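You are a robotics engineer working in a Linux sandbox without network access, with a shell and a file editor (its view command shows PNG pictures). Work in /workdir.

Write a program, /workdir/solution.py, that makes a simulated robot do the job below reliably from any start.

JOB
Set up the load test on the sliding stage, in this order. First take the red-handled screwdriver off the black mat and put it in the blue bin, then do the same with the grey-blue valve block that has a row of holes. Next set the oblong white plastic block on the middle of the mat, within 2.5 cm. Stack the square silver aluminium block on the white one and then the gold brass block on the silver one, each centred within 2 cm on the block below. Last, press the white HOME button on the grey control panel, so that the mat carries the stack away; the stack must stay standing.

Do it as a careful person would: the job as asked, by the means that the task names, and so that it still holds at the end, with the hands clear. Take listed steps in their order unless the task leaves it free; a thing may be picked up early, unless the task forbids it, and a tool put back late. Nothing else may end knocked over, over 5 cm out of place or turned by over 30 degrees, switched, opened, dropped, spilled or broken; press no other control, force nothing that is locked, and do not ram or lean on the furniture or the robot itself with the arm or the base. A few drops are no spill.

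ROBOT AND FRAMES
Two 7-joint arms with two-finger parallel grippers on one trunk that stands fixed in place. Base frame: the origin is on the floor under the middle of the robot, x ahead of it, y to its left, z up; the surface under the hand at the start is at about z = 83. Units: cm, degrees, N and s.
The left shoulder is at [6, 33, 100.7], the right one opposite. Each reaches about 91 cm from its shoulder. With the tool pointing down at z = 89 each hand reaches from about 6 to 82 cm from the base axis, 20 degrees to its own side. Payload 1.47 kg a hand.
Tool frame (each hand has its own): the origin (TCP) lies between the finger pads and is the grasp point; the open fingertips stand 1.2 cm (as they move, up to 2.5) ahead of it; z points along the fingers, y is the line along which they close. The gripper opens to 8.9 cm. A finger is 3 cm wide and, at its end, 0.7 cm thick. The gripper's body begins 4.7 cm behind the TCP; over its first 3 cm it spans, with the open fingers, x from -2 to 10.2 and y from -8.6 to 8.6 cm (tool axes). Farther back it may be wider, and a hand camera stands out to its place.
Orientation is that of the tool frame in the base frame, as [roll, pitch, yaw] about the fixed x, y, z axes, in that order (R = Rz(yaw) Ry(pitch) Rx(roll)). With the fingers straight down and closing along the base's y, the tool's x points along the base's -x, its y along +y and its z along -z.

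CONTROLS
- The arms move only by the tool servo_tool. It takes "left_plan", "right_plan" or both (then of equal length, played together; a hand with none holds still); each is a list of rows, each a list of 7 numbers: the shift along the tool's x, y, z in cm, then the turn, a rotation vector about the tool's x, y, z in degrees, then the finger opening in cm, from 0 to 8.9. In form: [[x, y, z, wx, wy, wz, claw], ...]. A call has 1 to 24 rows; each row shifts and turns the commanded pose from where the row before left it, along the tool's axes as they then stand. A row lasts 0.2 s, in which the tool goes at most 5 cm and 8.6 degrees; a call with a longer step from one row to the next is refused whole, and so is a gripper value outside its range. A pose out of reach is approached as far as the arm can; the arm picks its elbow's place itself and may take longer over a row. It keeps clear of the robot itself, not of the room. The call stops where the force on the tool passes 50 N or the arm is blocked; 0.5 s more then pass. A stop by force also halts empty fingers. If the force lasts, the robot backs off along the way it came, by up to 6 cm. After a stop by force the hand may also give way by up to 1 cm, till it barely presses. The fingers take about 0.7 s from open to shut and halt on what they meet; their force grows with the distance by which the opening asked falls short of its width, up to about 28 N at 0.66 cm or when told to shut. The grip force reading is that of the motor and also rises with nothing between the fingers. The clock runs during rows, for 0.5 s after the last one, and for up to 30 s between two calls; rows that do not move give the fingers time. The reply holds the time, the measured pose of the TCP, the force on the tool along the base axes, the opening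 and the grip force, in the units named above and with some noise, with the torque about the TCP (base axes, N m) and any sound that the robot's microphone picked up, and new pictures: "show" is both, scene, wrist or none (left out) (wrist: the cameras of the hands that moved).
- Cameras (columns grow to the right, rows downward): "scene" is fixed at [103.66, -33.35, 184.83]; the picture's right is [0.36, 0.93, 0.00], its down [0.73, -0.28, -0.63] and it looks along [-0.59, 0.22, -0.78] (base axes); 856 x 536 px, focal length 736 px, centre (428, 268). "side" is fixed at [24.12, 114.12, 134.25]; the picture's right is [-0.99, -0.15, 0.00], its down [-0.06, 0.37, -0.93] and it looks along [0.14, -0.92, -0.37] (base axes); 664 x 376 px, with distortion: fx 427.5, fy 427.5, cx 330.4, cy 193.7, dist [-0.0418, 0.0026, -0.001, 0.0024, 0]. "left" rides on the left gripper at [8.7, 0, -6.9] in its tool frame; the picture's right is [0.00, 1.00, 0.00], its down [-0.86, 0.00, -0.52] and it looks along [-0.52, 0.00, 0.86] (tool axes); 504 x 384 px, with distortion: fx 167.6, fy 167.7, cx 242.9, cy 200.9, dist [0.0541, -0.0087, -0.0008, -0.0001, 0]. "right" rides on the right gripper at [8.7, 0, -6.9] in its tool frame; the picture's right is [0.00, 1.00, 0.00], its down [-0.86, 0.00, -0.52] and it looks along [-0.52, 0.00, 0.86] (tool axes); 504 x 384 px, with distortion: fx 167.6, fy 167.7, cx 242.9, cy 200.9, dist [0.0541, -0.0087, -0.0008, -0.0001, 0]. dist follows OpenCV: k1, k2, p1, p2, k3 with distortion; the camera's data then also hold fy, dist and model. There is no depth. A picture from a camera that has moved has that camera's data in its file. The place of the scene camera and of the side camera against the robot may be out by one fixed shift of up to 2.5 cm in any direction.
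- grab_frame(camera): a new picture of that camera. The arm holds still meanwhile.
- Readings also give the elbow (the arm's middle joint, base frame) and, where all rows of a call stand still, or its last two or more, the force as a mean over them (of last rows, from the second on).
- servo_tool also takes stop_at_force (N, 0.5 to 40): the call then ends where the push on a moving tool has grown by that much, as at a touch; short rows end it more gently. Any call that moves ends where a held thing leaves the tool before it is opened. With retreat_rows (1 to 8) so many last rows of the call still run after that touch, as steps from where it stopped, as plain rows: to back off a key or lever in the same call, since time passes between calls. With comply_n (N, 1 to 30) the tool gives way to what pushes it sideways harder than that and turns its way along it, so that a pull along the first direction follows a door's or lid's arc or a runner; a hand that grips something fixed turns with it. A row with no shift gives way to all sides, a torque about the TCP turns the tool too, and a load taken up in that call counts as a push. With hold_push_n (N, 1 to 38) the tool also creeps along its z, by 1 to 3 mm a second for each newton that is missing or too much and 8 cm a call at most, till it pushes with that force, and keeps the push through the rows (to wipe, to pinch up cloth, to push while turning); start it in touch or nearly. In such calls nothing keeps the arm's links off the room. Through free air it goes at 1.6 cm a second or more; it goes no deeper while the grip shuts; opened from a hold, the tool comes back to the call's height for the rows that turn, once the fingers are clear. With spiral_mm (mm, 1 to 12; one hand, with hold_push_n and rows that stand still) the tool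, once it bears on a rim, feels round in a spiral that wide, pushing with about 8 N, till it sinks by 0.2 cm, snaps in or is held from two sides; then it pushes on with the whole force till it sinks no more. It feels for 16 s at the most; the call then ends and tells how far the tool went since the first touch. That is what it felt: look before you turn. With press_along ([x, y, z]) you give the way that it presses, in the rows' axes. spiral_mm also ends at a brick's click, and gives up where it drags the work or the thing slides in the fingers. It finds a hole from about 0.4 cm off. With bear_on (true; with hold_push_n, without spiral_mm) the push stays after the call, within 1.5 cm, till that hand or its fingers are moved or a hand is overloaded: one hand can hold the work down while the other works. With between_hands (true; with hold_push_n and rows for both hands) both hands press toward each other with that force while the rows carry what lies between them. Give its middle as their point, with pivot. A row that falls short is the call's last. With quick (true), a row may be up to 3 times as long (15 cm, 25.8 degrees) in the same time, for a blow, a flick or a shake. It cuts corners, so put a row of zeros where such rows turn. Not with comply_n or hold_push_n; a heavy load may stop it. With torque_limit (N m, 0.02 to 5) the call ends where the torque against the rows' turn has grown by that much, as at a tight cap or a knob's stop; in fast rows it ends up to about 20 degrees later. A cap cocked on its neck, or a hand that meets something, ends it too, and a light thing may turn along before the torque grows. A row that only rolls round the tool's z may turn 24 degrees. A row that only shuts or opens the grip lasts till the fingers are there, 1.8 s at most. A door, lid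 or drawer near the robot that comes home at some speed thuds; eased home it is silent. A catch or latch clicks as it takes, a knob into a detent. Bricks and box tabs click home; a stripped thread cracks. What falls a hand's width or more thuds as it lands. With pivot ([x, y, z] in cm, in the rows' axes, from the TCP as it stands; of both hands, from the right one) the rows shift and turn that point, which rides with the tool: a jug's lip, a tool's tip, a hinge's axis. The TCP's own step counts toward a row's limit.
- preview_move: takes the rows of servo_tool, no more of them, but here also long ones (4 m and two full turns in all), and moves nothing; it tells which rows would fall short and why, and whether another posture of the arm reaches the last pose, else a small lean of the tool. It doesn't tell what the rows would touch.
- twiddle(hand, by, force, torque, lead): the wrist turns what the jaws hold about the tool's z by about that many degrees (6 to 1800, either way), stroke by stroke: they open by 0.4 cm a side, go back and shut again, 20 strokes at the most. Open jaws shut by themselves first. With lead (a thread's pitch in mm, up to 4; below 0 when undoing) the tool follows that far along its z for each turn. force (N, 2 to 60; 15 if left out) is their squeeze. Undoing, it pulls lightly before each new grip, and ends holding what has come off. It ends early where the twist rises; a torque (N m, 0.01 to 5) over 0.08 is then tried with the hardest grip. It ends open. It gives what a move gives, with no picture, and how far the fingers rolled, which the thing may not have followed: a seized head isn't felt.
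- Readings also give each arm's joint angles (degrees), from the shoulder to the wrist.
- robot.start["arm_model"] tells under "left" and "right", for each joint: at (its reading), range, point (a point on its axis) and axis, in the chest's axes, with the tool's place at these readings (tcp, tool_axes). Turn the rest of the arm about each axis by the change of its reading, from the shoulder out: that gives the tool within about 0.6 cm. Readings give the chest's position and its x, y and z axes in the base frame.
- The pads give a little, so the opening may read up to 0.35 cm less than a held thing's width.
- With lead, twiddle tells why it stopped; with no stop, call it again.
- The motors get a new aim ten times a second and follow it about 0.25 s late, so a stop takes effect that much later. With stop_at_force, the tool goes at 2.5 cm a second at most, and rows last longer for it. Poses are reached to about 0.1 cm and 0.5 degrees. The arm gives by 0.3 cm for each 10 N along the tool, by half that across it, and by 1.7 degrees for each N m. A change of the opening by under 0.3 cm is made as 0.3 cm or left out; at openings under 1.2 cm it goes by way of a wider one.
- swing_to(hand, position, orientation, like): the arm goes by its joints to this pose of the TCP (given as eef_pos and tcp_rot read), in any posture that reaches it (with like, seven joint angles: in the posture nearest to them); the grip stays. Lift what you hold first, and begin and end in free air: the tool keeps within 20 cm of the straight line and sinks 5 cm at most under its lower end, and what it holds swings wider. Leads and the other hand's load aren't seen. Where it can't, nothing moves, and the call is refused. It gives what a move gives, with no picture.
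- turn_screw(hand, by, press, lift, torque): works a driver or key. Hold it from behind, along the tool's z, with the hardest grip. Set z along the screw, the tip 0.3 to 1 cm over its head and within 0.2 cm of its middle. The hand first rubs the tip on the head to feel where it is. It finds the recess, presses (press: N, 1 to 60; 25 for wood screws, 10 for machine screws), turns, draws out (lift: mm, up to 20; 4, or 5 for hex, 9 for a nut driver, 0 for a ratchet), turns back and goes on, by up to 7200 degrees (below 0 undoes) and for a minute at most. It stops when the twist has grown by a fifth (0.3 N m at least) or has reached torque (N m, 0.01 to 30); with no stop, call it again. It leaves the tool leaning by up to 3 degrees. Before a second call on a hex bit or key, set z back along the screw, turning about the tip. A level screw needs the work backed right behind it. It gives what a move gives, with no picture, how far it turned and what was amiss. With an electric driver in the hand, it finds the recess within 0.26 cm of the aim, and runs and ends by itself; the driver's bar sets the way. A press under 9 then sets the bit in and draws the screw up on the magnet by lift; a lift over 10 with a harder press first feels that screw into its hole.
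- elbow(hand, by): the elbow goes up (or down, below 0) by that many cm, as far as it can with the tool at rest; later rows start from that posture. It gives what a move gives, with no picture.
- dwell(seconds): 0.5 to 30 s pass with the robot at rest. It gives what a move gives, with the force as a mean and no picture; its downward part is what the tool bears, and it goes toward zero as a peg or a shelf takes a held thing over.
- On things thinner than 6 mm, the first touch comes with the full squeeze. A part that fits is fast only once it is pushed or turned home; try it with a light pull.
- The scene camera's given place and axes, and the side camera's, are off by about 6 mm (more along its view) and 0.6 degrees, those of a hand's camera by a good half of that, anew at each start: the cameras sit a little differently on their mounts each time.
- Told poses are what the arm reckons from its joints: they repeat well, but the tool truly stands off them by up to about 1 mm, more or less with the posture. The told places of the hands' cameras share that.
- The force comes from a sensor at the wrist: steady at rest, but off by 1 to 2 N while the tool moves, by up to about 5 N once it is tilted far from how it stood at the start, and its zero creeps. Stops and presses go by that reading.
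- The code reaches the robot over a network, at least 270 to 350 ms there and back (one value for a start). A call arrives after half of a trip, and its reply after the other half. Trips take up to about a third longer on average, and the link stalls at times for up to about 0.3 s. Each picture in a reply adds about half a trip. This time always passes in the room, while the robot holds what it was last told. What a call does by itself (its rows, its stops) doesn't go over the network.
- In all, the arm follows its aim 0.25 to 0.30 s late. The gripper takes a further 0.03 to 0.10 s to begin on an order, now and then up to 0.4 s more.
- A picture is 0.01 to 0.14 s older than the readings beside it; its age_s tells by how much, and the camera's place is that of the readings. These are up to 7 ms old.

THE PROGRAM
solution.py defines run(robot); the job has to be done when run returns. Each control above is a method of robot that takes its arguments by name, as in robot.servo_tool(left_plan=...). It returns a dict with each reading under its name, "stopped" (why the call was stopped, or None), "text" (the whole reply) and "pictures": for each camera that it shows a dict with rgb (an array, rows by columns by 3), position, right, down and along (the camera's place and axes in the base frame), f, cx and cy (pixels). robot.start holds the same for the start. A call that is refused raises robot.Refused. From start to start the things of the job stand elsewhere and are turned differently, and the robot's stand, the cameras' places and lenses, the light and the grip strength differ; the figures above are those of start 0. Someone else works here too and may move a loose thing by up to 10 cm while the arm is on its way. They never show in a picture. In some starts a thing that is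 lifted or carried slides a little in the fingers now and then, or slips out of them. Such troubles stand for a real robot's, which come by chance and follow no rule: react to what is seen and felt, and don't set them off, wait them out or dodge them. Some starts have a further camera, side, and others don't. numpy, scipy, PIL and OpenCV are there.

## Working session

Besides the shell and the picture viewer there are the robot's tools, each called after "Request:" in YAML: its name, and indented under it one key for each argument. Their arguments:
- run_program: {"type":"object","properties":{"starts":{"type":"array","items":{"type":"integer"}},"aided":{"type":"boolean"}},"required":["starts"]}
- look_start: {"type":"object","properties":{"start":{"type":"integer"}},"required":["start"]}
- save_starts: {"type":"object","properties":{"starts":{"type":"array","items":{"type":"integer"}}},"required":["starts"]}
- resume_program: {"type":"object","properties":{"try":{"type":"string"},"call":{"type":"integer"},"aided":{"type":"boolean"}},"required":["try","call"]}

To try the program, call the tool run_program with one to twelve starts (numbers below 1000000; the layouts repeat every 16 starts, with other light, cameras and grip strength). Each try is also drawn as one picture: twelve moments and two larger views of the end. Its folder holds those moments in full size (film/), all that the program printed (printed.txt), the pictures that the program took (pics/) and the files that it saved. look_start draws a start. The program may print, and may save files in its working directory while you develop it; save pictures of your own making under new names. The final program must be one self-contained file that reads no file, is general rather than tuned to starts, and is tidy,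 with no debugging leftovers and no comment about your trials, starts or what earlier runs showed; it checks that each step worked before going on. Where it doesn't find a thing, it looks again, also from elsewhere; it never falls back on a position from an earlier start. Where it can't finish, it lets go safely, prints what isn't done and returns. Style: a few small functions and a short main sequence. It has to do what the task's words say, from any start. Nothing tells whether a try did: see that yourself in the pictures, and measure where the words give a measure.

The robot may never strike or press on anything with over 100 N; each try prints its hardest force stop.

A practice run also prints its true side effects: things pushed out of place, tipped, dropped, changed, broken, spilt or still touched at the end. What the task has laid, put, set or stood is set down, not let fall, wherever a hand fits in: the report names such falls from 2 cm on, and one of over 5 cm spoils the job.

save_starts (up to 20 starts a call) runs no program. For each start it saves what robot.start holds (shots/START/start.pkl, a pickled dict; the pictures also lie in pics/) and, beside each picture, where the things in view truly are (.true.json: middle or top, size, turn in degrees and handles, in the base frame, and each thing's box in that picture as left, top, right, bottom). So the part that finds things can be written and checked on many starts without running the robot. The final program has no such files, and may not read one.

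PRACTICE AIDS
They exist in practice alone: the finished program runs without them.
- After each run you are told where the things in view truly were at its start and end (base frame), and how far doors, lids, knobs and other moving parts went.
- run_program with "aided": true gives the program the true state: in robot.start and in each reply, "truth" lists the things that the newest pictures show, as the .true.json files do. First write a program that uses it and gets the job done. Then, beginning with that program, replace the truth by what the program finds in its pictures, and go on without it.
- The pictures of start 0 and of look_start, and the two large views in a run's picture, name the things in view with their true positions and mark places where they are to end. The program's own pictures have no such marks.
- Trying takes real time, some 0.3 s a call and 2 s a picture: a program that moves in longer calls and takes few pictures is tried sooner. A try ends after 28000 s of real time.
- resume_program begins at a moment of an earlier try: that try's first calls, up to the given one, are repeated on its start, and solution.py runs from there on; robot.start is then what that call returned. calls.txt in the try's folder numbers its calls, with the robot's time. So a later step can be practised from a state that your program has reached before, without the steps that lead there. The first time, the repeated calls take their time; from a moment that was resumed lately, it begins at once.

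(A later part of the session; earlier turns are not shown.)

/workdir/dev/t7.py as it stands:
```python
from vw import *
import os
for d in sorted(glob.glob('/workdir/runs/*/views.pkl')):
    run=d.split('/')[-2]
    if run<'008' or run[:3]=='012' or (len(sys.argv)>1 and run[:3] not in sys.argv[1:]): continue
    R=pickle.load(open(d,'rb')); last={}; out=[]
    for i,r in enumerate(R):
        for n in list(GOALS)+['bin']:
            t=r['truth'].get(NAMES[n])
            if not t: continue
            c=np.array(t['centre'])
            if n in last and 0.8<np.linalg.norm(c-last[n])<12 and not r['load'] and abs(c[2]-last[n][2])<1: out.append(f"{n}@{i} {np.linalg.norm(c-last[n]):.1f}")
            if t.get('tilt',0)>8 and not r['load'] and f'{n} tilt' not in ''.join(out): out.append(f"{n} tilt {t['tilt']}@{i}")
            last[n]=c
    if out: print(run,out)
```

Request:
run_program:
  starts: [498,496,594,592,601,600,597,595,605,604,599,617]
  aided: true

```text
start 498: the program ran to its end; ended at 464 s after 125 calls; force stops 0; side effects: none; picture: runs/019_start498/film.png
truly, at the start (base frame, cm): screwdriver middle [71.5, 16.2, 92.6], turned -90.0 degrees; parts bin middle [49.5, 52.3, 86.7], turned 121.0 degrees; valve block middle [61.5, 18.2, 93.5], turned -90.0 degrees; nylon test block middle [46.8, 5.0, 85.0], turned 101.0 degrees; black mat top [69.5, 26.2, 91.5], turned -90.0 degrees; aluminium test block middle [53.4, 24.5, 85.0], turned -158.0 degrees; brass test block middle [60.8, 7.8, 84.7], turned 61.0 degrees; home button middle [32.0, -37.0, 89.6], slid to -0.0 (shut 0.0, open 0.4); teach button middle [37.0, -28.0, 89.6], slid to -0.0 (shut 0.0, open 0.4); jog left button middle [32.0, -28.0, 89.6], slid to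 -0.0 (shut 0.0, open 0.4); recall button middle [37.0, -32.5, 89.6], slid to -0.0 (shut 0.0, open 0.4); jog right button middle [32.0, -32.5, 89.6], slid to -0.0 (shut 0.0, open 0.4); reset button middle [37.0, -37.0, 89.6], slid to -0.0 (shut 0.0, open 0.4); speed selector middle [37.2, -42.2, 90.1], turned to 0.0 degrees (shut 0.0, open 60.0); cycle button middle [32.0, -41.5, 89.6], slid to -0.0 (shut 0.0, open 0.4); 8 mm hex key middle [60.5, -6.0, 83.8], turned -88.0 degrees
truly, at the end (base frame, cm): screwdriver middle [49.5, 51.6, 84.5], turned -122.0 degrees; parts bin middle [49.5, 52.3, 86.7], turned 121.0 degrees; valve block middle [45.1, 51.2, 85.4], turned -116.0 degrees; nylon test block middle [69.6, 74.1, 93.5], turned 89.0 degrees; black mat top [69.5, 74.2, 91.5], turned -90.0 degrees; aluminium test block middle [69.7, 73.9, 97.5], turned 178.0 degrees; brass test block middle [69.7, 73.2, 101.2], turned 72.0 degrees; home button middle [32.0, -37.0, 89.6], slid to -0.0 (shut 0.0, open 0.4); emergency stop middle [33.0, -48.0, 91.1], slid to 0.0 (shut 0.0, open 0.8); cycle button middle [32.0, -41.5, 89.6], slid to -0.0 (shut 0.0, open 0.4); speed selector middle [37.2, -42.2, 90.1], turned to 0.0 degrees (shut 0.0, open 60.0); stage power switch middle [42.2, -48.0, 90.1], turned to 60.0 degrees (shut 0.0, open 60.0); reset button middle [37.0, -37.0, 89.6], slid to -0.0 (shut 0.0, open 0.4); jog right button middle [32.0, -32.5, 89.6], slid to -0.0 (shut 0.0, open 0.4); recall button middle [37.0, -32.5, 89.6], slid to -0.0 (shut 0.0, open 0.4); stage control panel plug middle [41.8, -69.0, 93.0], turned -90.0 degrees
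truly, parts that move: home button slides from 0 (shut) to 4 (open) mm: -0 at the start, -0 to 3.4 on the way, -0 at the end; teach button slides from 0 (shut) to 4 (open) mm: -0 at the start, -0 to -0 on the way, -0 at the end; jog left button slides from 0 (shut) to 4 (open) mm: -0 at the start, -0 to -0 on the way, -0 at the end; recall button slides from 0 (shut) to 4 (open) mm: -0 at the start, -0 to -0 on the way, -0 at the end; jog right button slides from 0 (shut) to 4 (open) mm: -0 at the start, -0 to -0 on the way, -0 at the end; reset button slides from 0 (shut) to 4 (open) mm: -0 at the start, -0 to -0 on the way, -0 at the end; speed selector turns from 0 (shut) to 60 (open) degrees: 0 at the start, 0 to 0 on the way, 0 at the end; cycle button slides from 0 (shut) to 4 (open) mm: -0 at the start, -0 to -0 on the way, -0 at the end

start 496: the program ran to its end; ended at 456 s after 128 calls; force stops 0; side effects: none; picture: runs/019_start496/film.png
truly, at the start (base frame, cm): screwdriver middle [66.5, 11.2, 92.6], turned -90.0 degrees; parts bin middle [29.0, 50.9, 86.7], turned 14.0 degrees; valve block middle [56.5, 13.2, 93.5], turned -90.0 degrees; nylon test block middle [52.6, -1.0, 85.0], turned -61.0 degrees; black mat top [64.5, 21.2, 91.5], turned -90.0 degrees; aluminium test block middle [34.9, 15.1, 85.0], turned 56.0 degrees; brass test block middle [40.0, 0.1, 84.7], turned 115.0 degrees; home button middle [27.0, -42.0, 89.6], slid to -0.0 (shut 0.0, open 0.4); teach button middle [32.0, -33.0, 89.6], slid to -0.0 (shut 0.0, open 0.4); 8 mm hex key middle [55.5, -11.0, 83.8], turned -88.0 degrees; jog left button middle [27.0, -33.0, 89.6], slid to -0.0 (shut 0.0, open 0.4); 7 mm hex key middle [56.0, -11.9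, 83.8], turned -88.0 degrees; 4 mm hex key middle [58.9, -11.4, 84.8], turned -88.0 degrees; hex key holder middle [58.4, -14.6, 84.2], turned -88.0 degrees; 3.5 mm hex key middle [59.2, -12.2, 84.8], turned -88.0 degrees; 6 mm hex key middle [56.7, -13.1, 83.8], turned -88.0 degrees
truly, at the end (base frame, cm): screwdriver middle [29.0, 49.6, 84.5], turned -110.0 degrees; parts bin middle [29.0, 50.9, 86.7], turned 14.0 degrees; valve block middle [26.9, 54.8, 85.4], turned 74.0 degrees; nylon test block middle [64.9, 69.1, 93.5], turned -90.0 degrees; black mat top [64.5, 69.2, 91.5], turned -90.0 degrees; aluminium test block middle [65.0, 68.8, 97.5], turned 90.0 degrees; brass test block middle [65.1, 68.4, 101.2], turned -180.0 degrees; home button middle [27.0, -42.0, 89.6], slid to -0.0 (shut 0.0, open 0.4); emergency stop middle [28.0, -53.0, 91.1], slid to 0.0 (shut 0.0, open 0.8); speed selector middle [32.2, -47.2, 90.1], turned to 0.0 degrees (shut 0.0, open 60.0); cycle button middle [27.0, -46.5, 89.6], slid to -0.0 (shut 0.0, open 0.4); reset button middle [32.0, -42.0, 89.6], slid to -0.0 (shut 0.0, open 0.4); stage power switch middle [37.2, -53.0, 90.1], turned to 60.0 degrees (shut 0.0, open 60.0); recall button middle [32.0, -37.5, 89.6], slid to -0.0 (shut 0.0, open 0.4); jog right button middle [27.0, -37.5, 89.6], slid to -0.0 (shut 0.0, open 0.4); teach button middle [32.0, -33.0, 89.6], slid to -0.0 (shut 0.0, open 0.4)
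truly, parts that move: home button slides from 0 (shut) to 4 (open) mm: -0 at the start, -0 to 3.3 on the way, -0 at the end; teach button slides from 0 (shut) to 4 (open) mm: -0 at the start, -0 to -0 on the way, -0 at the end; jog left button slides from 0 (shut) to 4 (open) mm: -0 at the start, -0 to -0 on the way, -0 at the end; recall button slides from 0 (shut) to 4 (open) mm: -0 at the start, -0 to -0 on the way, -0 at the end; reset button slides from 0 (shut) to 4 (open) mm: -0 at the start, -0 to -0 on the way, -0 at the end; jog right button slides from 0 (shut) to 4 (open) mm: -0 at the start, -0 to -0 on the way, -0 at the end; speed selector turns from 0 (shut) to 60 (open) degrees: 0 at the start, 0 to 0 on the way, 0 at the end; cycle button slides from 0 (shut) to 4 (open) mm: -0 at the start, -0 to -0 on the way, -0 at the end

start 594: the program ran to its end; ended at 516 s after 140 calls; force stops 0; side effects: none; picture: runs/019_start594/film.png
truly, at the start (base frame, cm): screwdriver middle [71.5, 16.2, 92.6], turned -90.0 degrees; parts bin middle [49.5, 52.3, 86.7], turned 121.0 degrees; valve block middle [61.5, 18.2, 93.5], turned -90.0 degrees; nylon test block middle [46.8, 5.0, 85.0], turned 101.0 degrees; black mat top [69.5, 26.2, 91.5], turned -90.0 degrees; aluminium test block middle [53.4, 24.5, 85.0], turned -158.0 degrees; brass test block middle [60.8, 7.8, 84.7], turned 61.0 degrees; home button middle [32.0, -37.0, 89.6], slid to -0.0 (shut 0.0, open 0.4); teach button middle [37.0, -28.0, 89.6], slid to -0.0 (shut 0.0, open 0.4); jog left button middle [32.0, -28.0, 89.6], slid to -0.0 (shut 0.0, open 0.4); recall button middle [37.0, -32.5, 89.6], slid to -0.0 (shut 0.0, open 0.4); jog right button middle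 [32.0, -32.5, 89.6], slid to -0.0 (shut 0.0, open 0.4); reset button middle [37.0, -37.0, 89.6], slid to -0.0 (shut 0.0, open 0.4)
truly, at the end (base frame, cm): screwdriver middle [50.6, 52.0, 84.5], turned 2.0 degrees; parts bin middle [49.5, 52.3, 86.7], turned 121.0 degrees; valve block middle [53.5, 54.7, 85.4], turned 172.0 degrees; nylon test block middle [69.7, 73.5, 93.5], turned -89.0 degrees; black mat top [69.5, 74.2, 91.5], turned -90.0 degrees; aluminium test block middle [70.0, 73.7, 97.5], turned 91.0 degrees; brass test block middle [69.8, 73.6, 101.2], turned 1.0 degrees; home button middle [32.0, -37.0, 89.6], slid to -0.0 (shut 0.0, open 0.4); emergency stop middle [33.0, -48.0, 91.1], slid to 0.0 (shut 0.0, open 0.8); cycle button middle [32.0, -41.5, 89.6], slid to -0.0 (shut 0.0, open 0.4); speed selector middle [37.2, -42.2, 90.1], turned to 0.0 degrees (shut 0.0, open 60.0); stage power switch middle [42.2, -48.0, 90.1], turned to 60.0 degrees (shut 0.0, open 60.0); reset button middle [37.0, -37.0, 89.6], slid to -0.0 (shut 0.0, open 0.4); jog right button middle [32.0, -32.5, 89.6], slid to -0.0 (shut 0.0, open 0.4); recall button middle [37.0, -32.5, 89.6], slid to -0.0 (shut 0.0, open 0.4); stage control panel plug middle [41.7, -69.0, 93.0], turned -90.0 degrees
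truly, parts that move: home button slides from 0 (shut) to 4 (open) mm: -0 at the start, -0 to 3.3 on the way, -0 at the end; teach button slides from 0 (shut) to 4 (open) mm: -0 at the start, -0 to -0 on the way, -0 at the end; jog left button slides from 0 (shut) to 4 (open) mm: -0 at the start, -0 to -0 on the way, -0 at the end; recall button slides from 0 (shut) to 4 (open) mm: -0 at the start, -0 to -0 on the way, -0 at the end; jog right button slides from 0 (shut) to 4 (open) mm: -0 at the start, -0 to -0 on the way, -0 at the end; reset button slides from 0 (shut) to 4 (open) mm: -0 at the start, -0 to -0 on the way, -0 at the end; speed selector turns from 0 (shut) to 60 (open) degrees: 0 at the start, 0 to 0 on the way, 0 at the end; cycle button slides from 0 (shut) to 4 (open) mm: -0 at the start, -0 to -0 on the way, -0 at the end
Looking again: the screwdriver slipped out of the fingers

start 592: the program ran to its end; ended at 457 s after 128 calls; force stops 0; side effects: none; picture: runs/019_start592/film.png
truly, at the start (base frame, cm): screwdriver middle [66.5, 11.2, 92.6], turned -90.0 degrees; parts bin middle [29.0, 50.9, 86.7], turned 14.0 degrees; valve block middle [56.5, 13.2, 93.5], turned -90.0 degrees; nylon test block middle [52.6, -1.0, 85.0], turned -61.0 degrees; black mat top [64.5, 21.2, 91.5], turned -90.0 degrees; aluminium test block middle [34.9, 15.1, 85.0], turned 56.0 degrees; brass test block middle [40.0, 0.1, 84.7], turned 115.0 degrees; home button middle [27.0, -42.0, 89.6], slid to -0.0 (shut 0.0, open 0.4); teach button middle [32.0, -33.0, 89.6], slid to -0.0 (shut 0.0, open 0.4); jog left button middle [27.0, -33.0, 89.6], slid to -0.0 (shut 0.0, open 0.4); recall button middle [32.0, -37.5, 89.6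], slid to -0.0 (shut 0.0, open 0.4); jog right button middle [27.0, -37.5, 89.6], slid to -0.0 (shut 0.0, open 0.4); reset button middle [32.0, -42.0, 89.6], slid to -0.0 (shut 0.0, open 0.4)
truly, at the end (base frame, cm): screwdriver middle [28.6, 49.3, 84.5], turned -108.0 degrees; parts bin middle [29.1, 50.8, 86.7], turned 14.0 degrees; valve block middle [26.8, 54.5, 85.4], turned -103.0 degrees; nylon test block middle [64.7, 68.9, 93.5], turned -90.0 degrees; black mat top [64.5, 69.2, 91.5], turned -90.0 degrees; aluminium test block middle [64.8, 68.6, 97.5], turned 90.0 degrees; brass test block middle [65.2, 68.8, 101.2], turned -180.0 degrees; home button middle [27.0, -42.0, 89.6], slid to -0.0 (shut 0.0, open 0.4); emergency stop middle [28.0, -53.0, 91.1], slid to 0.0 (shut 0.0, open 0.8); speed selector middle [32.2, -47.2, 90.1], turned to 0.0 degrees (shut 0.0, open 60.0); cycle button middle [27.0, -46.5, 89.6], slid to -0.0 (shut 0.0, open 0.4); reset button middle [32.0, -42.0, 89.6], slid to -0.0 (shut 0.0, open 0.4); stage power switch middle [37.2, -53.0, 90.1], turned to 60.0 degrees (shut 0.0, open 60.0); recall button middle [32.0, -37.5, 89.6], slid to -0.0 (shut 0.0, open 0.4); jog right button middle [27.0, -37.5, 89.6], slid to -0.0 (shut 0.0, open 0.4); teach button middle [32.0, -33.0, 89.6], slid to -0.0 (shut 0.0, open 0.4)
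truly, parts that move: home button slides from 0 (shut) to 4 (open) mm: -0 at the start, -0 to 3.3 on the way, -0 at the end; teach button slides from 0 (shut) to 4 (open) mm: -0 at the start, -0 to -0 on the way, -0 at the end; jog left button slides from 0 (shut) to 4 (open) mm: -0 at the start, -0 to -0 on the way, -0 at the end; recall button slides from 0 (shut) to 4 (open) mm: -0 at the start, -0 to -0 on the way, -0 at the end; jog right button slides from 0 (shut) to 4 (open) mm: -0 at the start, -0 to -0 on the way, -0 at the end; reset button slides from 0 (shut) to 4 (open) mm: -0 at the start, -0 to -0 on the way, -0 at the end; speed selector turns from 0 (shut) to 60 (open) degrees: 0 at the start, 0 to 0 on the way, 0 at the end; cycle button slides from 0 (shut) to 4 (open) mm: -0 at the start, -0 to -0 on the way, -0 at the end

start 601: the program ran to its end; ended at 461 s after 122 calls; force stops 0; side effects: none; picture: runs/019_start601/film.png
truly, at the start (base frame, cm): screwdriver middle [71.5, 21.2, 92.6], turned -90.0 degrees; parts bin middle [49.9, 39.2, 86.7], turned 172.0 degrees; valve block middle [61.5, 23.2, 93.5], turned -90.0 degrees; nylon test block middle [28.2, -7.5, 85.0], turned 67.0 degrees; black mat top [69.5, 31.2, 91.5], turned -90.0 degrees; aluminium test block middle [48.6, 1.7, 85.0], turned 86.0 degrees; brass test block middle [57.9, 10.6, 84.7], turned -20.0 degrees; home button middle [32.0, -32.0, 89.6], slid to -0.0 (shut 0.0, open 0.4); teach button middle [37.0, -23.0, 89.6], slid to -0.0 (shut 0.0, open 0.4); jog left button middle [32.0, -23.0, 89.6], slid to -0.0 (shut 0.0, open 0.4); recall button middle [37.0, -27.5, 89.6], slid to -0.0 (shut 0.0, open 0.4); jog right button middle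 [32.0, -27.5, 89.6], slid to -0.0 (shut 0.0, open 0.4); reset button middle [37.0, -32.0, 89.6], slid to -0.0 (shut 0.0, open 0.4); speed selector middle [37.2, -37.2, 90.1], turned to 0.0 degrees (shut 0.0, open 60.0); cycle button middle [32.0, -36.5, 89.6], slid to -0.0 (shut 0.0, open 0.4); emergency stop middle [33.0, -43.0, 91.1], slid to 0.0 (shut 0.0, open 0.8)
truly, at the end (base frame, cm): screwdriver middle [50.3, 39.7, 84.5], turned 53.0 degrees; parts bin middle [49.9, 39.2, 86.7], turned 172.0 degrees; valve block middle [49.5, 44.2, 85.4], turned -157.0 degrees; nylon test block middle [69.7, 79.2, 93.5], turned 90.0 degrees; black mat top [69.5, 79.2, 91.5], turned -90.0 degrees; aluminium test block middle [69.8, 79.0, 97.5], turned 89.0 degrees; brass test block middle [69.5, 78.8, 101.2], turned -63.0 degrees; home button middle [32.0, -32.0, 89.6], slid to -0.0 (shut 0.0, open 0.4); emergency stop middle [33.0, -43.0, 91.1], slid to 0.0 (shut 0.0, open 0.8); cycle button middle [32.0, -36.5, 89.6], slid to -0.0 (shut 0.0, open 0.4); speed selector middle [37.2, -37.2, 90.1], turned to 0.0 degrees (shut 0.0, open 60.0); stage power switch middle [42.2, -43.0, 90.1], turned to 60.0 degrees (shut 0.0, open 60.0); stage control panel plug middle [41.7, -64.0, 93.0], turned -90.0 degrees; reset button middle [37.0, -32.0, 89.6], slid to -0.0 (shut 0.0, open 0.4); jog right button middle [32.0, -27.5, 89.6], slid to -0.0 (shut 0.0, open 0.4); stage control panel cord middle [37.1, -57.8, 84.4]
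truly, parts that move: home button slides from 0 (shut) to 4 (open) mm: -0 at the start, -0 to 3.4 on the way, -0 at the end; teach button slides from 0 (shut) to 4 (open) mm: -0 at the start, -0 to -0 on the way, -0 at the end; jog left button slides from 0 (shut) to 4 (open) mm: -0 at the start, -0 to -0 on the way, -0 at the end; recall button slides from 0 (shut) to 4 (open) mm: -0 at the start, -0 to -0 on the way, -0 at the end; jog right button slides from 0 (shut) to 4 (open) mm: -0 at the start, -0 to -0 on the way, -0 at the end; reset button slides from 0 (shut) to 4 (open) mm: -0 at the start, -0 to -0 on the way, -0 at the end; speed selector turns from 0 (shut) to 60 (open) degrees: 0 at the start, 0 to 0 on the way, 0 at the end; cycle button slides from 0 (shut) to 4 (open) mm: -0 at the start, -0 to -0 on the way, -0 at the end

start 600: the program ran to its end; ended at 449 s after 123 calls; force stops 0; side effects: none; picture: runs/019_start600/film.png
truly, at the start (base frame, cm): screwdriver middle [66.5, 16.2, 92.6], turned -90.0 degrees; parts bin middle [44.8, 27.8, 86.7], turned -108.0 degrees; valve block middle [56.5, 18.2, 93.5], turned -90.0 degrees; nylon test block middle [24.9, -15.4, 85.0], turned 50.0 degrees; black mat top [64.5, 26.2, 91.5], turned -90.0 degrees; aluminium test block middle [49.0, 5.2, 85.0], turned -59.0 degrees; brass test block middle [36.1, -17.6, 84.7], turned -121.0 degrees; home button middle [27.0, -37.0, 89.6], slid to -0.0 (shut 0.0, open 0.4); teach button middle [32.0, -28.0, 89.6], slid to -0.0 (shut 0.0, open 0.4); jog left button middle [27.0, -28.0, 89.6], slid to -0.0 (shut 0.0, open 0.4); recall button middle [32.0, -32.5, 89.6], slid to -0.0 (shut 0.0, open 0.4); jog right button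 middle [27.0, -32.5, 89.6], slid to -0.0 (shut 0.0, open 0.4); reset button middle [32.0, -37.0, 89.6], slid to -0.0 (shut 0.0, open 0.4); speed selector middle [32.2, -42.2, 90.1], turned to 0.0 degrees (shut 0.0, open 60.0); cycle button middle [27.0, -41.5, 89.6], slid to -0.0 (shut 0.0, open 0.4); emergency stop middle [28.0, -48.0, 91.1], slid to 0.0 (shut 0.0, open 0.8)
truly, at the end (base frame, cm): screwdriver middle [45.8, 27.3, 84.5], turned -48.0 degrees; parts bin middle [44.8, 27.8, 86.7], turned -108.0 degrees; valve block middle [40.7, 27.3, 85.4], turned 132.0 degrees; nylon test block middle [64.8, 74.5, 93.5], turned 90.0 degrees; black mat top [64.5, 74.2, 91.5], turned -90.0 degrees; aluminium test block middle [64.6, 74.8, 97.5], turned 0.0 degrees; brass test block middle [64.7, 74.5, 101.2], turned -90.0 degrees; home button middle [27.0, -37.0, 89.6], slid to -0.0 (shut 0.0, open 0.4); emergency stop middle [28.0, -48.0, 91.1], slid to 0.0 (shut 0.0, open 0.8); speed selector middle [32.2, -42.2, 90.1], turned to 0.0 degrees (shut 0.0, open 60.0); stage power switch middle [37.2, -48.0, 90.1], turned to 60.0 degrees (shut 0.0, open 60.0); cycle button middle [27.0, -41.5, 89.6], slid to -0.0 (shut 0.0, open 0.4); reset button middle [32.0, -37.0, 89.6], slid to -0.0 (shut 0.0, open 0.4); recall button middle [32.0, -32.5, 89.6], slid to -0.0 (shut 0.0, open 0.4); jog right button middle [27.0, -32.5, 89.6], slid to -0.0 (shut 0.0, open 0.4); stage control panel plug middle [36.7, -69.0, 93.0], turned -90.0 degrees
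truly, parts that move: home button slides from 0 (shut) to 4 (open) mm: -0 at the start, -0 to 3.3 on the way, -0 at the end; teach button slides from 0 (shut) to 4 (open) mm: -0 at the start, -0 to -0 on the way, -0 at the end; jog left button slides from 0 (shut) to 4 (open) mm: -0 at the start, -0 to -0 on the way, -0 at the end; recall button slides from 0 (shut) to 4 (open) mm: -0 at the start, -0 to -0 on the way, -0 at the end; jog right button slides from 0 (shut) to 4 (open) mm: -0 at the start, -0 to -0 on the way, -0 at the end; reset button slides from 0 (shut) to 4 (open) mm: -0 at the start, -0 to -0 on the way, -0 at the end; speed selector turns from 0 (shut) to 60 (open) degrees: 0 at the start, 0 to 0 on the way, 0 at the end; cycle button slides from 0 (shut) to 4 (open) mm: -0 at the start, -0 to -0 on the way, -0 at the end

start 597: the program ran to its end; ended at 577 s after 152 calls; force stops 0; side effects: none; picture: runs/019_start597/film.png
truly, at the start (base frame, cm): screwdriver middle [66.5, 11.2, 92.6], turned -90.0 degrees; parts bin middle [48.6, 39.1, 86.7], turned 1.0 degrees; valve block middle [56.5, 13.2, 93.5], turned -90.0 degrees; nylon test block middle [30.4, -4.4, 85.0], turned 143.0 degrees; black mat top [64.5, 21.2, 91.5], turned -90.0 degrees; aluminium test block middle [34.0, 15.2, 85.0], turned -7.0 degrees; brass test block middle [47.5, 3.1, 84.7], turned 89.0 degrees; home button middle [27.0, -42.0, 89.6], slid to -0.0 (shut 0.0, open 0.4); teach button middle [32.0, -33.0, 89.6], slid to -0.0 (shut 0.0, open 0.4); jog left button middle [27.0, -33.0, 89.6], slid to -0.0 (shut 0.0, open 0.4); recall button middle [32.0, -37.5, 89.6], slid to -0.0 (shut 0.0, open 0.4); jog right button middle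 [27.0, -37.5, 89.6], slid to -0.0 (shut 0.0, open 0.4); reset button middle [32.0, -42.0, 89.6], slid to -0.0 (shut 0.0, open 0.4); 8 mm hex key middle [55.5, -11.0, 83.8], turned -88.0 degrees; hex key holder middle [58.4, -14.6, 84.2], turned -88.0 degrees; 7 mm hex key middle [56.0, -11.9, 83.8], turned -88.0 degrees
truly, at the end (base frame, cm): screwdriver middle [49.1, 38.0, 84.5], turned -119.0 degrees; parts bin middle [48.6, 39.1, 86.7], turned 1.0 degrees; valve block middle [46.9, 43.3, 84.8], turned -108.0 degrees; nylon test block middle [64.8, 69.5, 93.5], turned -90.0 degrees; black mat top [64.5, 69.2, 91.5], turned -90.0 degrees; aluminium test block middle [64.8, 69.3, 97.5], turned -90.0 degrees; brass test block middle [65.1, 69.6, 101.2], turned 90.0 degrees; home button middle [27.0, -42.0, 89.6], slid to -0.0 (shut 0.0, open 0.4); emergency stop middle [28.0, -53.0, 91.1], slid to 0.0 (shut 0.0, open 0.8); speed selector middle [32.2, -47.2, 90.1], turned to 0.0 degrees (shut 0.0, open 60.0); cycle button middle [27.0, -46.5, 89.6], slid to -0.0 (shut 0.0, open 0.4); reset button middle [32.0, -42.0, 89.6], slid to -0.0 (shut 0.0, open 0.4); stage power switch middle [37.2, -53.0, 90.1], turned to 60.0 degrees (shut 0.0, open 60.0); recall button middle [32.0, -37.5, 89.6], slid to -0.0 (shut 0.0, open 0.4); jog right button middle [27.0, -37.5, 89.6], slid to -0.0 (shut 0.0, open 0.4); teach button middle [32.0, -33.0, 89.6], slid to -0.0 (shut 0.0, open 0.4)
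truly, parts that move: home button slides from 0 (shut) to 4 (open) mm: -0 at the start, -0 to 3.3 on the way, -0 at the end; teach button slides from 0 (shut) to 4 (open) mm: -0 at the start, -0 to -0 on the way, -0 at the end; jog left button slides from 0 (shut) to 4 (open) mm: -0 at the start, -0 to -0 on the way, -0 at the end; recall button slides from 0 (shut) to 4 (open) mm: -0 at the start, -0 to -0 on the way, -0 at the end; jog right button slides from 0 (shut) to 4 (open) mm: -0 at the start, -0 to -0 on the way, -0 at the end; reset button slides from 0 (shut) to 4 (open) mm: -0 at the start, -0 to -0 on the way, -0 at the end; speed selector turns from 0 (shut) to 60 (open) degrees: 0 at the start, 0 to 0 on the way, 0 at the end; cycle button slides from 0 (shut) to 4 (open) mm: -0 at the start, -0 to -0 on the way, -0 at the end
Looking again: the white slipped out of the fingers
Looking again: the silver slipped out of the fingers

start 595: the program ran to its end; ended at 659 s after 161 calls; force stops 0; side effects: none; picture: runs/019_start595/film.png
truly, at the start (base frame, cm): screwdriver middle [66.5, 16.2, 92.6], turned -90.0 degrees; parts bin middle [33.7, 50.4, 86.7], turned 63.0 degrees; valve block middle [56.5, 18.2, 93.5], turned -90.0 degrees; nylon test block middle [42.7, -12.0, 85.0], turned 46.0 degrees; black mat top [64.5, 26.2, 91.5], turned -90.0 degrees; aluminium test block middle [55.6, 27.5, 85.0], turned -86.0 degrees; brass test block middle [34.0, -7.7, 84.7], turned 35.0 degrees; home button middle [27.0, -37.0, 89.6], slid to -0.0 (shut 0.0, open 0.4); teach button middle [32.0, -28.0, 89.6], slid to -0.0 (shut 0.0, open 0.4); jog left button middle [27.0, -28.0, 89.6], slid to -0.0 (shut 0.0, open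 0.4); recall button middle [32.0, -32.5, 89.6], slid to -0.0 (shut 0.0, open 0.4); jog right button middle [27.0, -32.5, 89.6], slid to -0.0 (shut 0.0, open 0.4); reset button middle [32.0, -37.0, 89.6], slid to -0.0 (shut 0.0, open 0.4)
truly, at the end (base frame, cm): screwdriver middle [34.3, 50.0, 84.5], turned -55.0 degrees; parts bin middle [33.7, 50.4, 86.7], turned 63.0 degrees; valve block middle [29.2, 50.7, 85.4], turned -55.0 degrees; nylon test block middle [64.8, 74.4, 93.5], turned 89.0 degrees; black mat top [64.5, 74.2, 91.5], turned -90.0 degrees; aluminium test block middle [64.9, 74.2, 97.5], turned -90.0 degrees; brass test block middle [65.2, 74.0, 101.2], turned 0.0 degrees; home button middle [27.0, -37.0, 89.6], slid to -0.0 (shut 0.0, open 0.4); emergency stop middle [28.0, -48.0, 91.1], slid to 0.0 (shut 0.0, open 0.8); speed selector middle [32.2, -42.2, 90.1], turned to 0.0 degrees (shut 0.0, open 60.0); stage power switch middle [37.2, -48.0, 90.1], turned to 60.0 degrees (shut 0.0, open 60.0); cycle button middle [27.0, -41.5, 89.6], slid to -0.0 (shut 0.0, open 0.4); reset button middle [32.0, -37.0, 89.6], slid to -0.0 (shut 0.0, open 0.4); recall button middle [32.0, -32.5, 89.6], slid to -0.0 (shut 0.0, open 0.4); jog right button middle [27.0, -32.5, 89.6], slid to -0.0 (shut 0.0, open 0.4); stage control panel plug middle [36.7, -69.0, 93.0], turned -90.0 degrees
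truly, parts that move: home button slides from 0 (shut) to 4 (open) mm: -0 at the start, -0 to 3.3 on the way, -0 at the end; teach button slides from 0 (shut) to 4 (open) mm: -0 at the start, -0 to -0 on the way, -0 at the end; jog left button slides from 0 (shut) to 4 (open) mm: -0 at the start, -0 to -0 on the way, -0 at the end; recall button slides from 0 (shut) to 4 (open) mm: -0 at the start, -0 to -0 on the way, -0 at the end; jog right button slides from 0 (shut) to 4 (open) mm: -0 at the start, -0 to -0 on the way, -0 at the end; reset button slides from 0 (shut) to 4 (open) mm: -0 at the start, -0 to -0 on the way, -0 at the end; speed selector turns from 0 (shut) to 60 (open) degrees: 0 at the start, 0 to 0 on the way, 0 at the end; cycle button slides from 0 (shut) to 4 (open) mm: -0 at the start, -0 to -0 on the way, -0 at the end
Looking again: the silver slipped out of the fingers

start 605: the program ran to its end; ended at 446 s after 124 calls; force stops 0; side effects: none; picture: runs/019_start605/film.png
truly, at the start (base frame, cm): screwdriver middle [66.5, 21.2, 92.6], turned -90.0 degrees; parts bin middle [30.0, 47.2, 86.7], turned -37.0 degrees; valve block middle [56.5, 23.2, 93.5], turned -90.0 degrees; nylon test block middle [30.9, -15.2, 85.0], turned -90.0 degrees; black mat top [64.5, 31.2, 91.5], turned -90.0 degrees; aluminium test block middle [37.7, 2.6, 85.0], turned 64.0 degrees; brass test block middle [65.8, 9.6, 84.7], turned -72.0 degrees; home button middle [27.0, -32.0, 89.6], slid to -0.0 (shut 0.0, open 0.4); teach button middle [32.0, -23.0, 89.6], slid to -0.0 (shut 0.0, open 0.4); jog left button middle [27.0, -23.0, 89.6], slid to -0.0 (shut 0.0, open 0.4); recall button middle [32.0, -27.5, 89.6],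 slid to -0.0 (shut 0.0, open 0.4); jog right button middle [27.0, -27.5, 89.6], slid to -0.0 (shut 0.0, open 0.4); reset button middle [32.0, -32.0, 89.6], slid to -0.0 (shut 0.0, open 0.4); speed selector middle [32.2, -37.2, 90.1], turned to 0.0 degrees (shut 0.0, open 60.0); cycle button middle [27.0, -36.5, 89.6], slid to -0.0 (shut 0.0, open 0.4); hex key holder middle [58.4, -4.6, 84.2], turned -88.0 degrees
truly, at the end (base frame, cm): screwdriver middle [30.0, 46.5, 84.5], turned -98.0 degrees; parts bin middle [29.8, 47.3, 86.7], turned -37.0 degrees; valve block middle [26.8, 45.5, 85.4], turned 83.0 degrees; nylon test block middle [64.8, 78.9, 93.5], turned -90.0 degrees; black mat top [64.5, 79.2, 91.5], turned -90.0 degrees; aluminium test block middle [64.8, 78.7, 97.5], turned -1.0 degrees; brass test block middle [64.9, 78.3, 101.2], turned -90.0 degrees; home button middle [27.0, -32.0, 89.6], slid to -0.0 (shut 0.0, open 0.4); emergency stop middle [28.0, -43.0, 91.1], slid to 0.0 (shut 0.0, open 0.8); stage power switch middle [37.2, -43.0, 90.1], turned to 60.0 degrees (shut 0.0, open 60.0); speed selector middle [32.2, -37.2, 90.1], turned to 0.0 degrees (shut 0.0, open 60.0); stage control panel plug middle [36.7, -64.0, 93.0], turned -90.0 degrees; cycle button middle [27.0, -36.5, 89.6], slid to -0.0 (shut 0.0, open 0.4); reset button middle [32.0, -32.0, 89.6], slid to -0.0 (shut 0.0, open 0.4); stage control panel cord middle [32.1, -57.8, 84.4]; recall button middle [32.0, -27.5, 89.6], slid to -0.0 (shut 0.0, open 0.4)
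truly, parts that move: home button slides from 0 (shut) to 4 (open) mm: -0 at the start, -0 to 3.4 on the way, -0 at the end; teach button slides from 0 (shut) to 4 (open) mm: -0 at the start, -0 to -0 on the way, -0 at the end; jog left button slides from 0 (shut) to 4 (open) mm: -0 at the start, -0 to -0 on the way, -0 at the end; recall button slides from 0 (shut) to 4 (open) mm: -0 at the start, -0 to -0 on the way, -0 at the end; jog right button slides from 0 (shut) to 4 (open) mm: -0 at the start, -0 to -0 on the way, -0 at the end; reset button slides from 0 (shut) to 4 (open) mm: -0 at the start, -0 to -0 on the way, -0 at the end; speed selector turns from 0 (shut) to 60 (open) degrees: 0 at the start, 0 to 0 on the way, 0 at the end; cycle button slides from 0 (shut) to 4 (open) mm: -0 at the start, -0 to -0 on the way, -0 at the end

start 604: the program ran to its end; ended at 535 s after 139 calls; force stops 0; side effects: none; picture: runs/019_start604/film.png
truly, at the start (base frame, cm): screwdriver middle [71.5, 11.2, 92.6], turned -90.0 degrees; parts bin middle [51.1, 42.3, 86.7], turned -136.0 degrees; valve block middle [61.5, 13.2, 93.5], turned -90.0 degrees; nylon test block middle [52.0, -28.6, 85.0], turned 12.0 degrees; black mat top [69.5, 21.2, 91.5], turned -90.0 degrees; aluminium test block middle [46.8, -8.8, 85.0], turned -146.0 degrees; brass test block middle [43.1, 12.1, 84.7], turned 76.0 degrees; home button middle [32.0, -42.0, 89.6], slid to -0.0 (shut 0.0, open 0.4); jog left button middle [32.0, -33.0, 89.6], slid to -0.0 (shut 0.0, open 0.4); teach button middle [37.0, -33.0, 89.6], slid to -0.0 (shut 0.0, open 0.4); jog right button middle [32.0, -37.5, 89.6], slid to -0.0 (shut 0.0, open 0.4); recall button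 middle [37.0, -37.5, 89.6], slid to -0.0 (shut 0.0, open 0.4); reset button middle [37.0, -42.0, 89.6], slid to -0.0 (shut 0.0, open 0.4); cycle button middle [32.0, -46.5, 89.6], slid to -0.0 (shut 0.0, open 0.4); speed selector middle [37.2, -47.2, 90.1], turned to 0.0 degrees (shut 0.0, open 60.0)
truly, at the end (base frame, cm): screwdriver middle [51.4, 41.9, 84.5], turned -76.0 degrees; parts bin middle [51.2, 42.3, 86.7], turned -136.0 degrees; valve block middle [46.8, 45.0, 85.4], turned -76.0 degrees; nylon test block middle [69.3, 68.9, 93.5], turned 91.0 degrees; black mat top [69.5, 69.2, 91.5], turned -90.0 degrees; aluminium test block middle [69.5, 69.2, 97.5], turned 179.0 degrees; brass test block middle [69.9, 69.2, 101.2], turned 90.0 degrees; home button middle [32.0, -42.0, 89.6], slid to -0.0 (shut 0.0, open 0.4); emergency stop middle [33.0, -53.0, 91.1], slid to 0.0 (shut 0.0, open 0.8); cycle button middle [32.0, -46.5, 89.6], slid to -0.0 (shut 0.0, open 0.4); speed selector middle [37.2, -47.2, 90.1], turned to 0.0 degrees (shut 0.0, open 60.0); reset button middle [37.0, -42.0, 89.6], slid to -0.0 (shut 0.0, open 0.4); jog right button middle [32.0, -37.5, 89.6], slid to -0.0 (shut 0.0, open 0.4); stage power switch middle [42.2, -53.0, 90.1], turned to 60.0 degrees (shut 0.0, open 60.0); recall button middle [37.0, -37.5, 89.6], slid to -0.0 (shut 0.0, open 0.4); jog left button middle [32.0, -33.0, 89.6], slid to -0.0 (shut 0.0, open 0.4)
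truly, parts that move: home button slides from 0 (shut) to 4 (open) mm: -0 at the start, -0 to 3.4 on the way, -0 at the end; jog left button slides from 0 (shut) to 4 (open) mm: -0 at the start, -0 to -0 on the way, -0 at the end; teach button slides from 0 (shut) to 4 (open) mm: -0 at the start, -0 to -0 on the way, -0 at the end; jog right button slides from 0 (shut) to 4 (open) mm: -0 at the start, -0 to -0 on the way, -0 at the end; recall button slides from 0 (shut) to 4 (open) mm: -0 at the start, -0 to -0 on the way, -0 at the end; reset button slides from 0 (shut) to 4 (open) mm: -0 at the start, -0 to -0 on the way, -0 at the end; cycle button slides from 0 (shut) to 4 (open) mm: -0 at the start, -0 to -0 on the way, -0 at the end; speed selector turns from 0 (shut) to 60 (open) degrees: 0 at the start, 0 to 0 on the way, 0 at the end
Looking again: the fingers did not close on the valve

start 599: the program ran to its end; ended at 834 s after 212 calls; force stops 0; side effects: none; picture: runs/019_start599/film.png
truly, at the start (base frame, cm): screwdriver middle [66.5, 16.2, 92.6], turned -90.0 degrees; parts bin middle [43.3, 41.4, 86.7], turned -84.0 degrees; valve block middle [56.5, 18.2, 93.5], turned -90.0 degrees; nylon test block middle [42.1, -21.7, 85.0], turned -56.0 degrees; black mat top [64.5, 26.2, 91.5], turned -90.0 degrees; aluminium test block middle [49.7, 12.8, 85.0], turned -160.0 degrees; brass test block middle [30.4, -7.3, 84.7], turned -121.0 degrees; home button middle [27.0, -37.0, 89.6], slid to -0.0 (shut 0.0, open 0.4); teach button middle [32.0, -28.0, 89.6], slid to -0.0 (shut 0.0, open 0.4); jog left button middle [27.0, -28.0, 89.6], slid to -0.0 (shut 0.0, open 0.4); recall button middle [32.0, -32.5, 89.6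], slid to -0.0 (shut 0.0, open 0.4); jog right button middle [27.0, -32.5, 89.6], slid to -0.0 (shut 0.0, open 0.4); socket head screw middle [68.2, 20.8, 90.8], turned -90.0 degrees
truly, at the end (base frame, cm): screwdriver middle [44.2, 41.4, 84.5], turned 35.0 degrees; parts bin middle [43.3, 41.2, 86.7], turned -83.0 degrees; valve block middle [38.9, 42.3, 85.4], turned -144.0 degrees; nylon test block middle [64.6, 73.8, 93.5], turned -92.0 degrees; aluminium test block middle [64.8, 73.9, 97.5], turned -91.0 degrees; brass test block middle [65.2, 73.6, 101.2], turned 180.0 degrees; home button middle [27.0, -37.0, 89.6], slid to -0.0 (shut 0.0, open 0.4); emergency stop middle [28.0, -48.0, 91.1], slid to 0.0 (shut 0.0, open 0.8); speed selector middle [32.2, -42.2, 90.1], turned to 0.0 degrees (shut 0.0, open 60.0); stage power switch middle [37.2, -48.0, 90.1], turned to 60.0 degrees (shut 0.0, open 60.0); cycle button middle [27.0, -41.5, 89.6], slid to -0.0 (shut 0.0, open 0.4); reset button middle [32.0, -37.0, 89.6], slid to -0.0 (shut 0.0, open 0.4); recall button middle [32.0, -32.5, 89.6], slid to -0.0 (shut 0.0, open 0.4); jog right button middle [27.0, -32.5, 89.6], slid to -0.0 (shut 0.0, open 0.4); stage control panel plug middle [36.8, -69.0, 93.0], turned -90.0 degrees; teach button middle [32.0, -28.0, 89.6], slid to -0.0 (shut 0.0, open 0.4)
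truly, parts that move: home button slides from 0 (shut) to 4 (open) mm: -0 at the start, -0 to 3.2 on the way, -0 at the end; teach button slides from 0 (shut) to 4 (open) mm: -0 at the start, -0 to -0 on the way, -0 at the end; jog left button slides from 0 (shut) to 4 (open) mm: -0 at the start, -0 to -0 on the way, -0 at the end; recall button slides from 0 (shut) to 4 (open) mm: -0 at the start, -0 to -0 on the way, -0 at the end; jog right button slides from 0 (shut) to 4 (open) mm: -0 at the start, -0 to -0 on the way, -0 at the end; reset button slides from 0 (shut) to 4 (open) mm: -0 at the start, -0 to -0 on the way, -0 at the end; speed selector turns from 0 (shut) to 60 (open) degrees: 0 at the start, 0 to 0 on the way, 0 at the end; cycle button slides from 0 (shut) to 4 (open) mm: -0 at the start, -0 to -0 on the way, -0 at the end
Looking again: the fingers did not close on the screwdriver
Looking again: the screwdriver slipped out of the fingers
Looking again: the silver slipped out of the fingers
Looking again: the silver slipped out of the fingers
Looking again: the brass slipped out of the fingers
Looking again: the brass slipped out of the fingers

start 617: the program ran to its end; ended at 463 s after 124 calls; force stops 0; side effects: none; picture: runs/019_start617/film.png
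truly, at the start (base frame, cm): screwdriver middle [71.5, 21.2, 92.6], turned -90.0 degrees; parts bin middle [49.9, 39.2, 86.7], turned 172.0 degrees; valve block middle [61.5, 23.2, 93.5], turned -90.0 degrees; nylon test block middle [28.2, -7.5, 85.0], turned 67.0 degrees; black mat top [69.5, 31.2, 91.5], turned -90.0 degrees; aluminium test block middle [48.6, 1.7, 85.0], turned 86.0 degrees; brass test block middle [57.9, 10.6, 84.7], turned -20.0 degrees; home button middle [32.0, -32.0, 89.6], slid to -0.0 (shut 0.0, open 0.4); teach button middle [37.0, -23.0, 89.6], slid to -0.0 (shut 0.0, open 0.4); jog left button middle [32.0, -23.0, 89.6], slid to -0.0 (shut 0.0, open 0.4); recall button middle [37.0, -27.5, 89.6], slid to -0.0 (shut 0.0, open 0.4); jog right button middle [32.0, -27.5, 89.6], slid to -0.0 (shut 0.0, open 0.4); reset button middle [37.0, -32.0, 89.6], slid to -0.0 (shut 0.0, open 0.4); speed selector middle [37.2, -37.2, 90.1], turned to 0.0 degrees (shut 0.0, open 60.0); cycle button middle [32.0, -36.5, 89.6], slid to -0.0 (shut 0.0, open 0.4)
truly, at the end (base frame, cm): screwdriver middle [50.7, 40.1, 84.5], turned 53.0 degrees; parts bin middle [49.8, 39.2, 86.7], turned 172.0 degrees; valve block middle [49.6, 44.3, 85.4], turned -159.0 degrees; nylon test block middle [69.6, 79.2, 93.5], turned 90.0 degrees; aluminium test block middle [69.7, 79.3, 97.5], turned 91.0 degrees; brass test block middle [69.2, 79.1, 101.2], turned -62.0 degrees; home button middle [32.0, -32.0, 89.6], slid to -0.0 (shut 0.0, open 0.4); emergency stop middle [33.0, -43.0, 91.1], slid to 0.0 (shut 0.0, open 0.8); cycle button middle [32.0, -36.5, 89.6], slid to -0.0 (shut 0.0, open 0.4); speed selector middle [37.2, -37.2, 90.1], turned to 0.0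 degrees (shut 0.0, open 60.0); stage power switch middle [42.2, -43.0, 90.1], turned to 60.0 degrees (shut 0.0, open 60.0); stage control panel plug middle [41.7, -64.0, 93.0], turned -90.0 degrees; reset button middle [37.0, -32.0, 89.6], slid to -0.0 (shut 0.0, open 0.4); jog right button middle [32.0, -27.5, 89.6], slid to -0.0 (shut 0.0, open 0.4); stage control panel cord middle [37.1, -57.8, 84.4]; recall button middle [37.0, -27.5, 89.6], slid to -0.0 (shut 0.0, open 0.4)
truly, parts that move: home button slides from 0 (shut) to 4 (open) mm: -0 at the start, -0 to 3.3 on the way, -0 at the end; teach button slides from 0 (shut) to 4 (open) mm: -0 at the start, -0 to -0 on the way, -0 at the end; jog left button slides from 0 (shut) to 4 (open) mm: -0 at the start, -0 to -0 on the way, -0 at the end; recall button slides from 0 (shut) to 4 (open) mm: -0 at the start, -0 to -0 on the way, -0 at the end; jog right button slides from 0 (shut) to 4 (open) mm: -0 at the start, -0 to -0 on the way, -0 at the end; reset button slides from 0 (shut) to 4 (open) mm: -0 at the start, -0 to -0 on the way, -0 at the end; speed selector turns from 0 (shut) to 60 (open) degrees: 0 at the start, 0 to 0 on the way, 0 at the end; cycle button slides from 0 (shut) to 4 (open) mm: -0 at the start, -0 to -0 on the way, -0 at the end
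```

```bash
cd /workdir/dev; python t7.py 019 | sed "s/, 'white@[0-9]* [0-9.]*', 'silver@[0-9]* [0-9.]*', 'brass@[0-9]* [0-9.]*'//" | cut -c1-220; grep -A7 "plan_set_down valve" ../runs/019_start597/log.txt | cut -c1-180;  for r in ../runs/019*; do echo $r $(grep "plan_set_down \(screwdriver\|valve\)" $r/log.txt | awk '{print $3,$4}') "| worst grip" $(grep plan_grip $r/log.txt | awk '{print $5}' | sort -n | tail -1) "| views" $(grep -c "  view" $r/log.txt) "| min single" $(grep "see .* n=1 " $r/log.txt | awk '{print $5,$3}' | sort -n | head -2); done
```

```text
019_start496 ['valve@17 8.0']
019_start498 ['white@20 8.5']
019_start592 ['white@36 7.7', 'silver@36 7.6', 'brass@36 7.7']
019_start594 ['screwdriver@13 7.3', 'screwdriver tilt 60@13']
019_start595 ['silver@31 3.9']
019_start597 ['valve@11 5.3', 'screwdriver@18 2.0', 'valve tilt 90@18', 'white@21 7.0', 'silver@30 9.7']
019_start599 ['screwdriver@14 9.1', 'screwdriver@19 1.1', 'screwdriver tilt 60@19', 'silver@36 4.6', 'silver@41 1.1', 'brass@55 1.9']
019_start600 ['white@34 7.8', 'silver@34 7.9', 'brass@34 7.9']
019_start601 ['white@34 5.2', 'silver@34 5.2', 'brass@34 5.2']
019_start604 ['valve@17 8.1']
019_start605 ['valve@11 8.0']
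019_start617 ['white@35 4.4', 'silver@35 4.4', 'brass@35 4.4']
[216] plan_set_down valve 1.00 rest [46.93 43.55 87.85 69.69 -0.6 ] low [0.   0.   0.58 0.   0.  ] (18s)
[239]   view 17 left [47. 44. 96. 69. -1.] [ -14.   -8.   -0.  126.    0.   62. -126.] el 130.0
[239] check_grip [ 0.14  0.37 -0.57] held [-0.65  0.    2.28] err [ 0.13  0.41 -0.55] -1 (0s)
[243]   stop: 15 (left hand): the force on the tool changed by as much as  [46.96 43.11 89.29 69.7  -0.6 ] F [ 0.2  0.4 -0.1] gap 2.81
[250]   view 18 left [43. 44. 98. 71. 12.] [ -14.  -22.    3.  138.  -10.   58. -116.] el 130.0
[250]   see valve n=1 0.60 [0.29 0.4  0.6 ] -2 | 0.15 [-2.97 -1.91  0.2 ] 90
[256]   view 19 left [ 33.   3.  98. 154.   8.] [  3.  -9.  42. 122.   9.  73.  15.] el 130.0
[256]   see white n=1 0.95 [0.08 0.09 0.  ] -1 | 0.15 [ -8.39 -13.36   0.  ] 38
../runs/019_start496 screwdriver 1.31 valve 0.70 | worst grip 0.35 | views 40 | min single 0.71 silver 0.90 valve
../runs/019_start498 screwdriver 1.19 valve 0.57 | worst grip 0.48 | views 38 | min single 0.60 brass 0.79 silver
../runs/019_start592 screwdriver 1.33 valve 0.70 valve 0.22 | worst grip 0.37 | views 39 | min single 0.98 screwdriver 0.98 white
../runs/019_start594 screwdriver 1.26 valve 0.58 | worst grip 0.58 | views 42 | min single 0.60 white 0.74 silver
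../runs/019_start595 screwdriver 1.25 valve 0.66 | worst grip 2.55 | views 48 | min single 0.78 silver 0.81 screwdriver
../runs/019_start597 screwdriver 1.98 valve 1.00 | worst grip 0.35 | views 47 | min single 0.60 valve 0.74 white
../runs/019_start599 screwdriver 1.18 valve 0.73 | worst grip 0.38 | views 68 | min single 0.67 white 0.87 silver
../runs/019_start600 screwdriver 1.57 valve 0.59 | worst grip 0.35 | views 37 | min single 0.72 silver 0.95 silver
../runs/019_start601 screwdriver 1.87 valve 0.68 | worst grip 0.40 | views 37 | min single 0.78 silver 0.92 screwdriver
../runs/019_start604 screwdriver 1.13 valve 0.53 | worst grip 0.62 | views 43 | min single 0.60 mat 0.60 white
../runs/019_start605 screwdriver 1.27 valve 0.86 | worst grip 0.36 | views 37 | min single 0.70 silver 0.88 white
../runs/019_start617 screwdriver 1.69 valve 0.72 | worst grip 0.42 | views 38 | min single 0.72 silver 0.81 white
```

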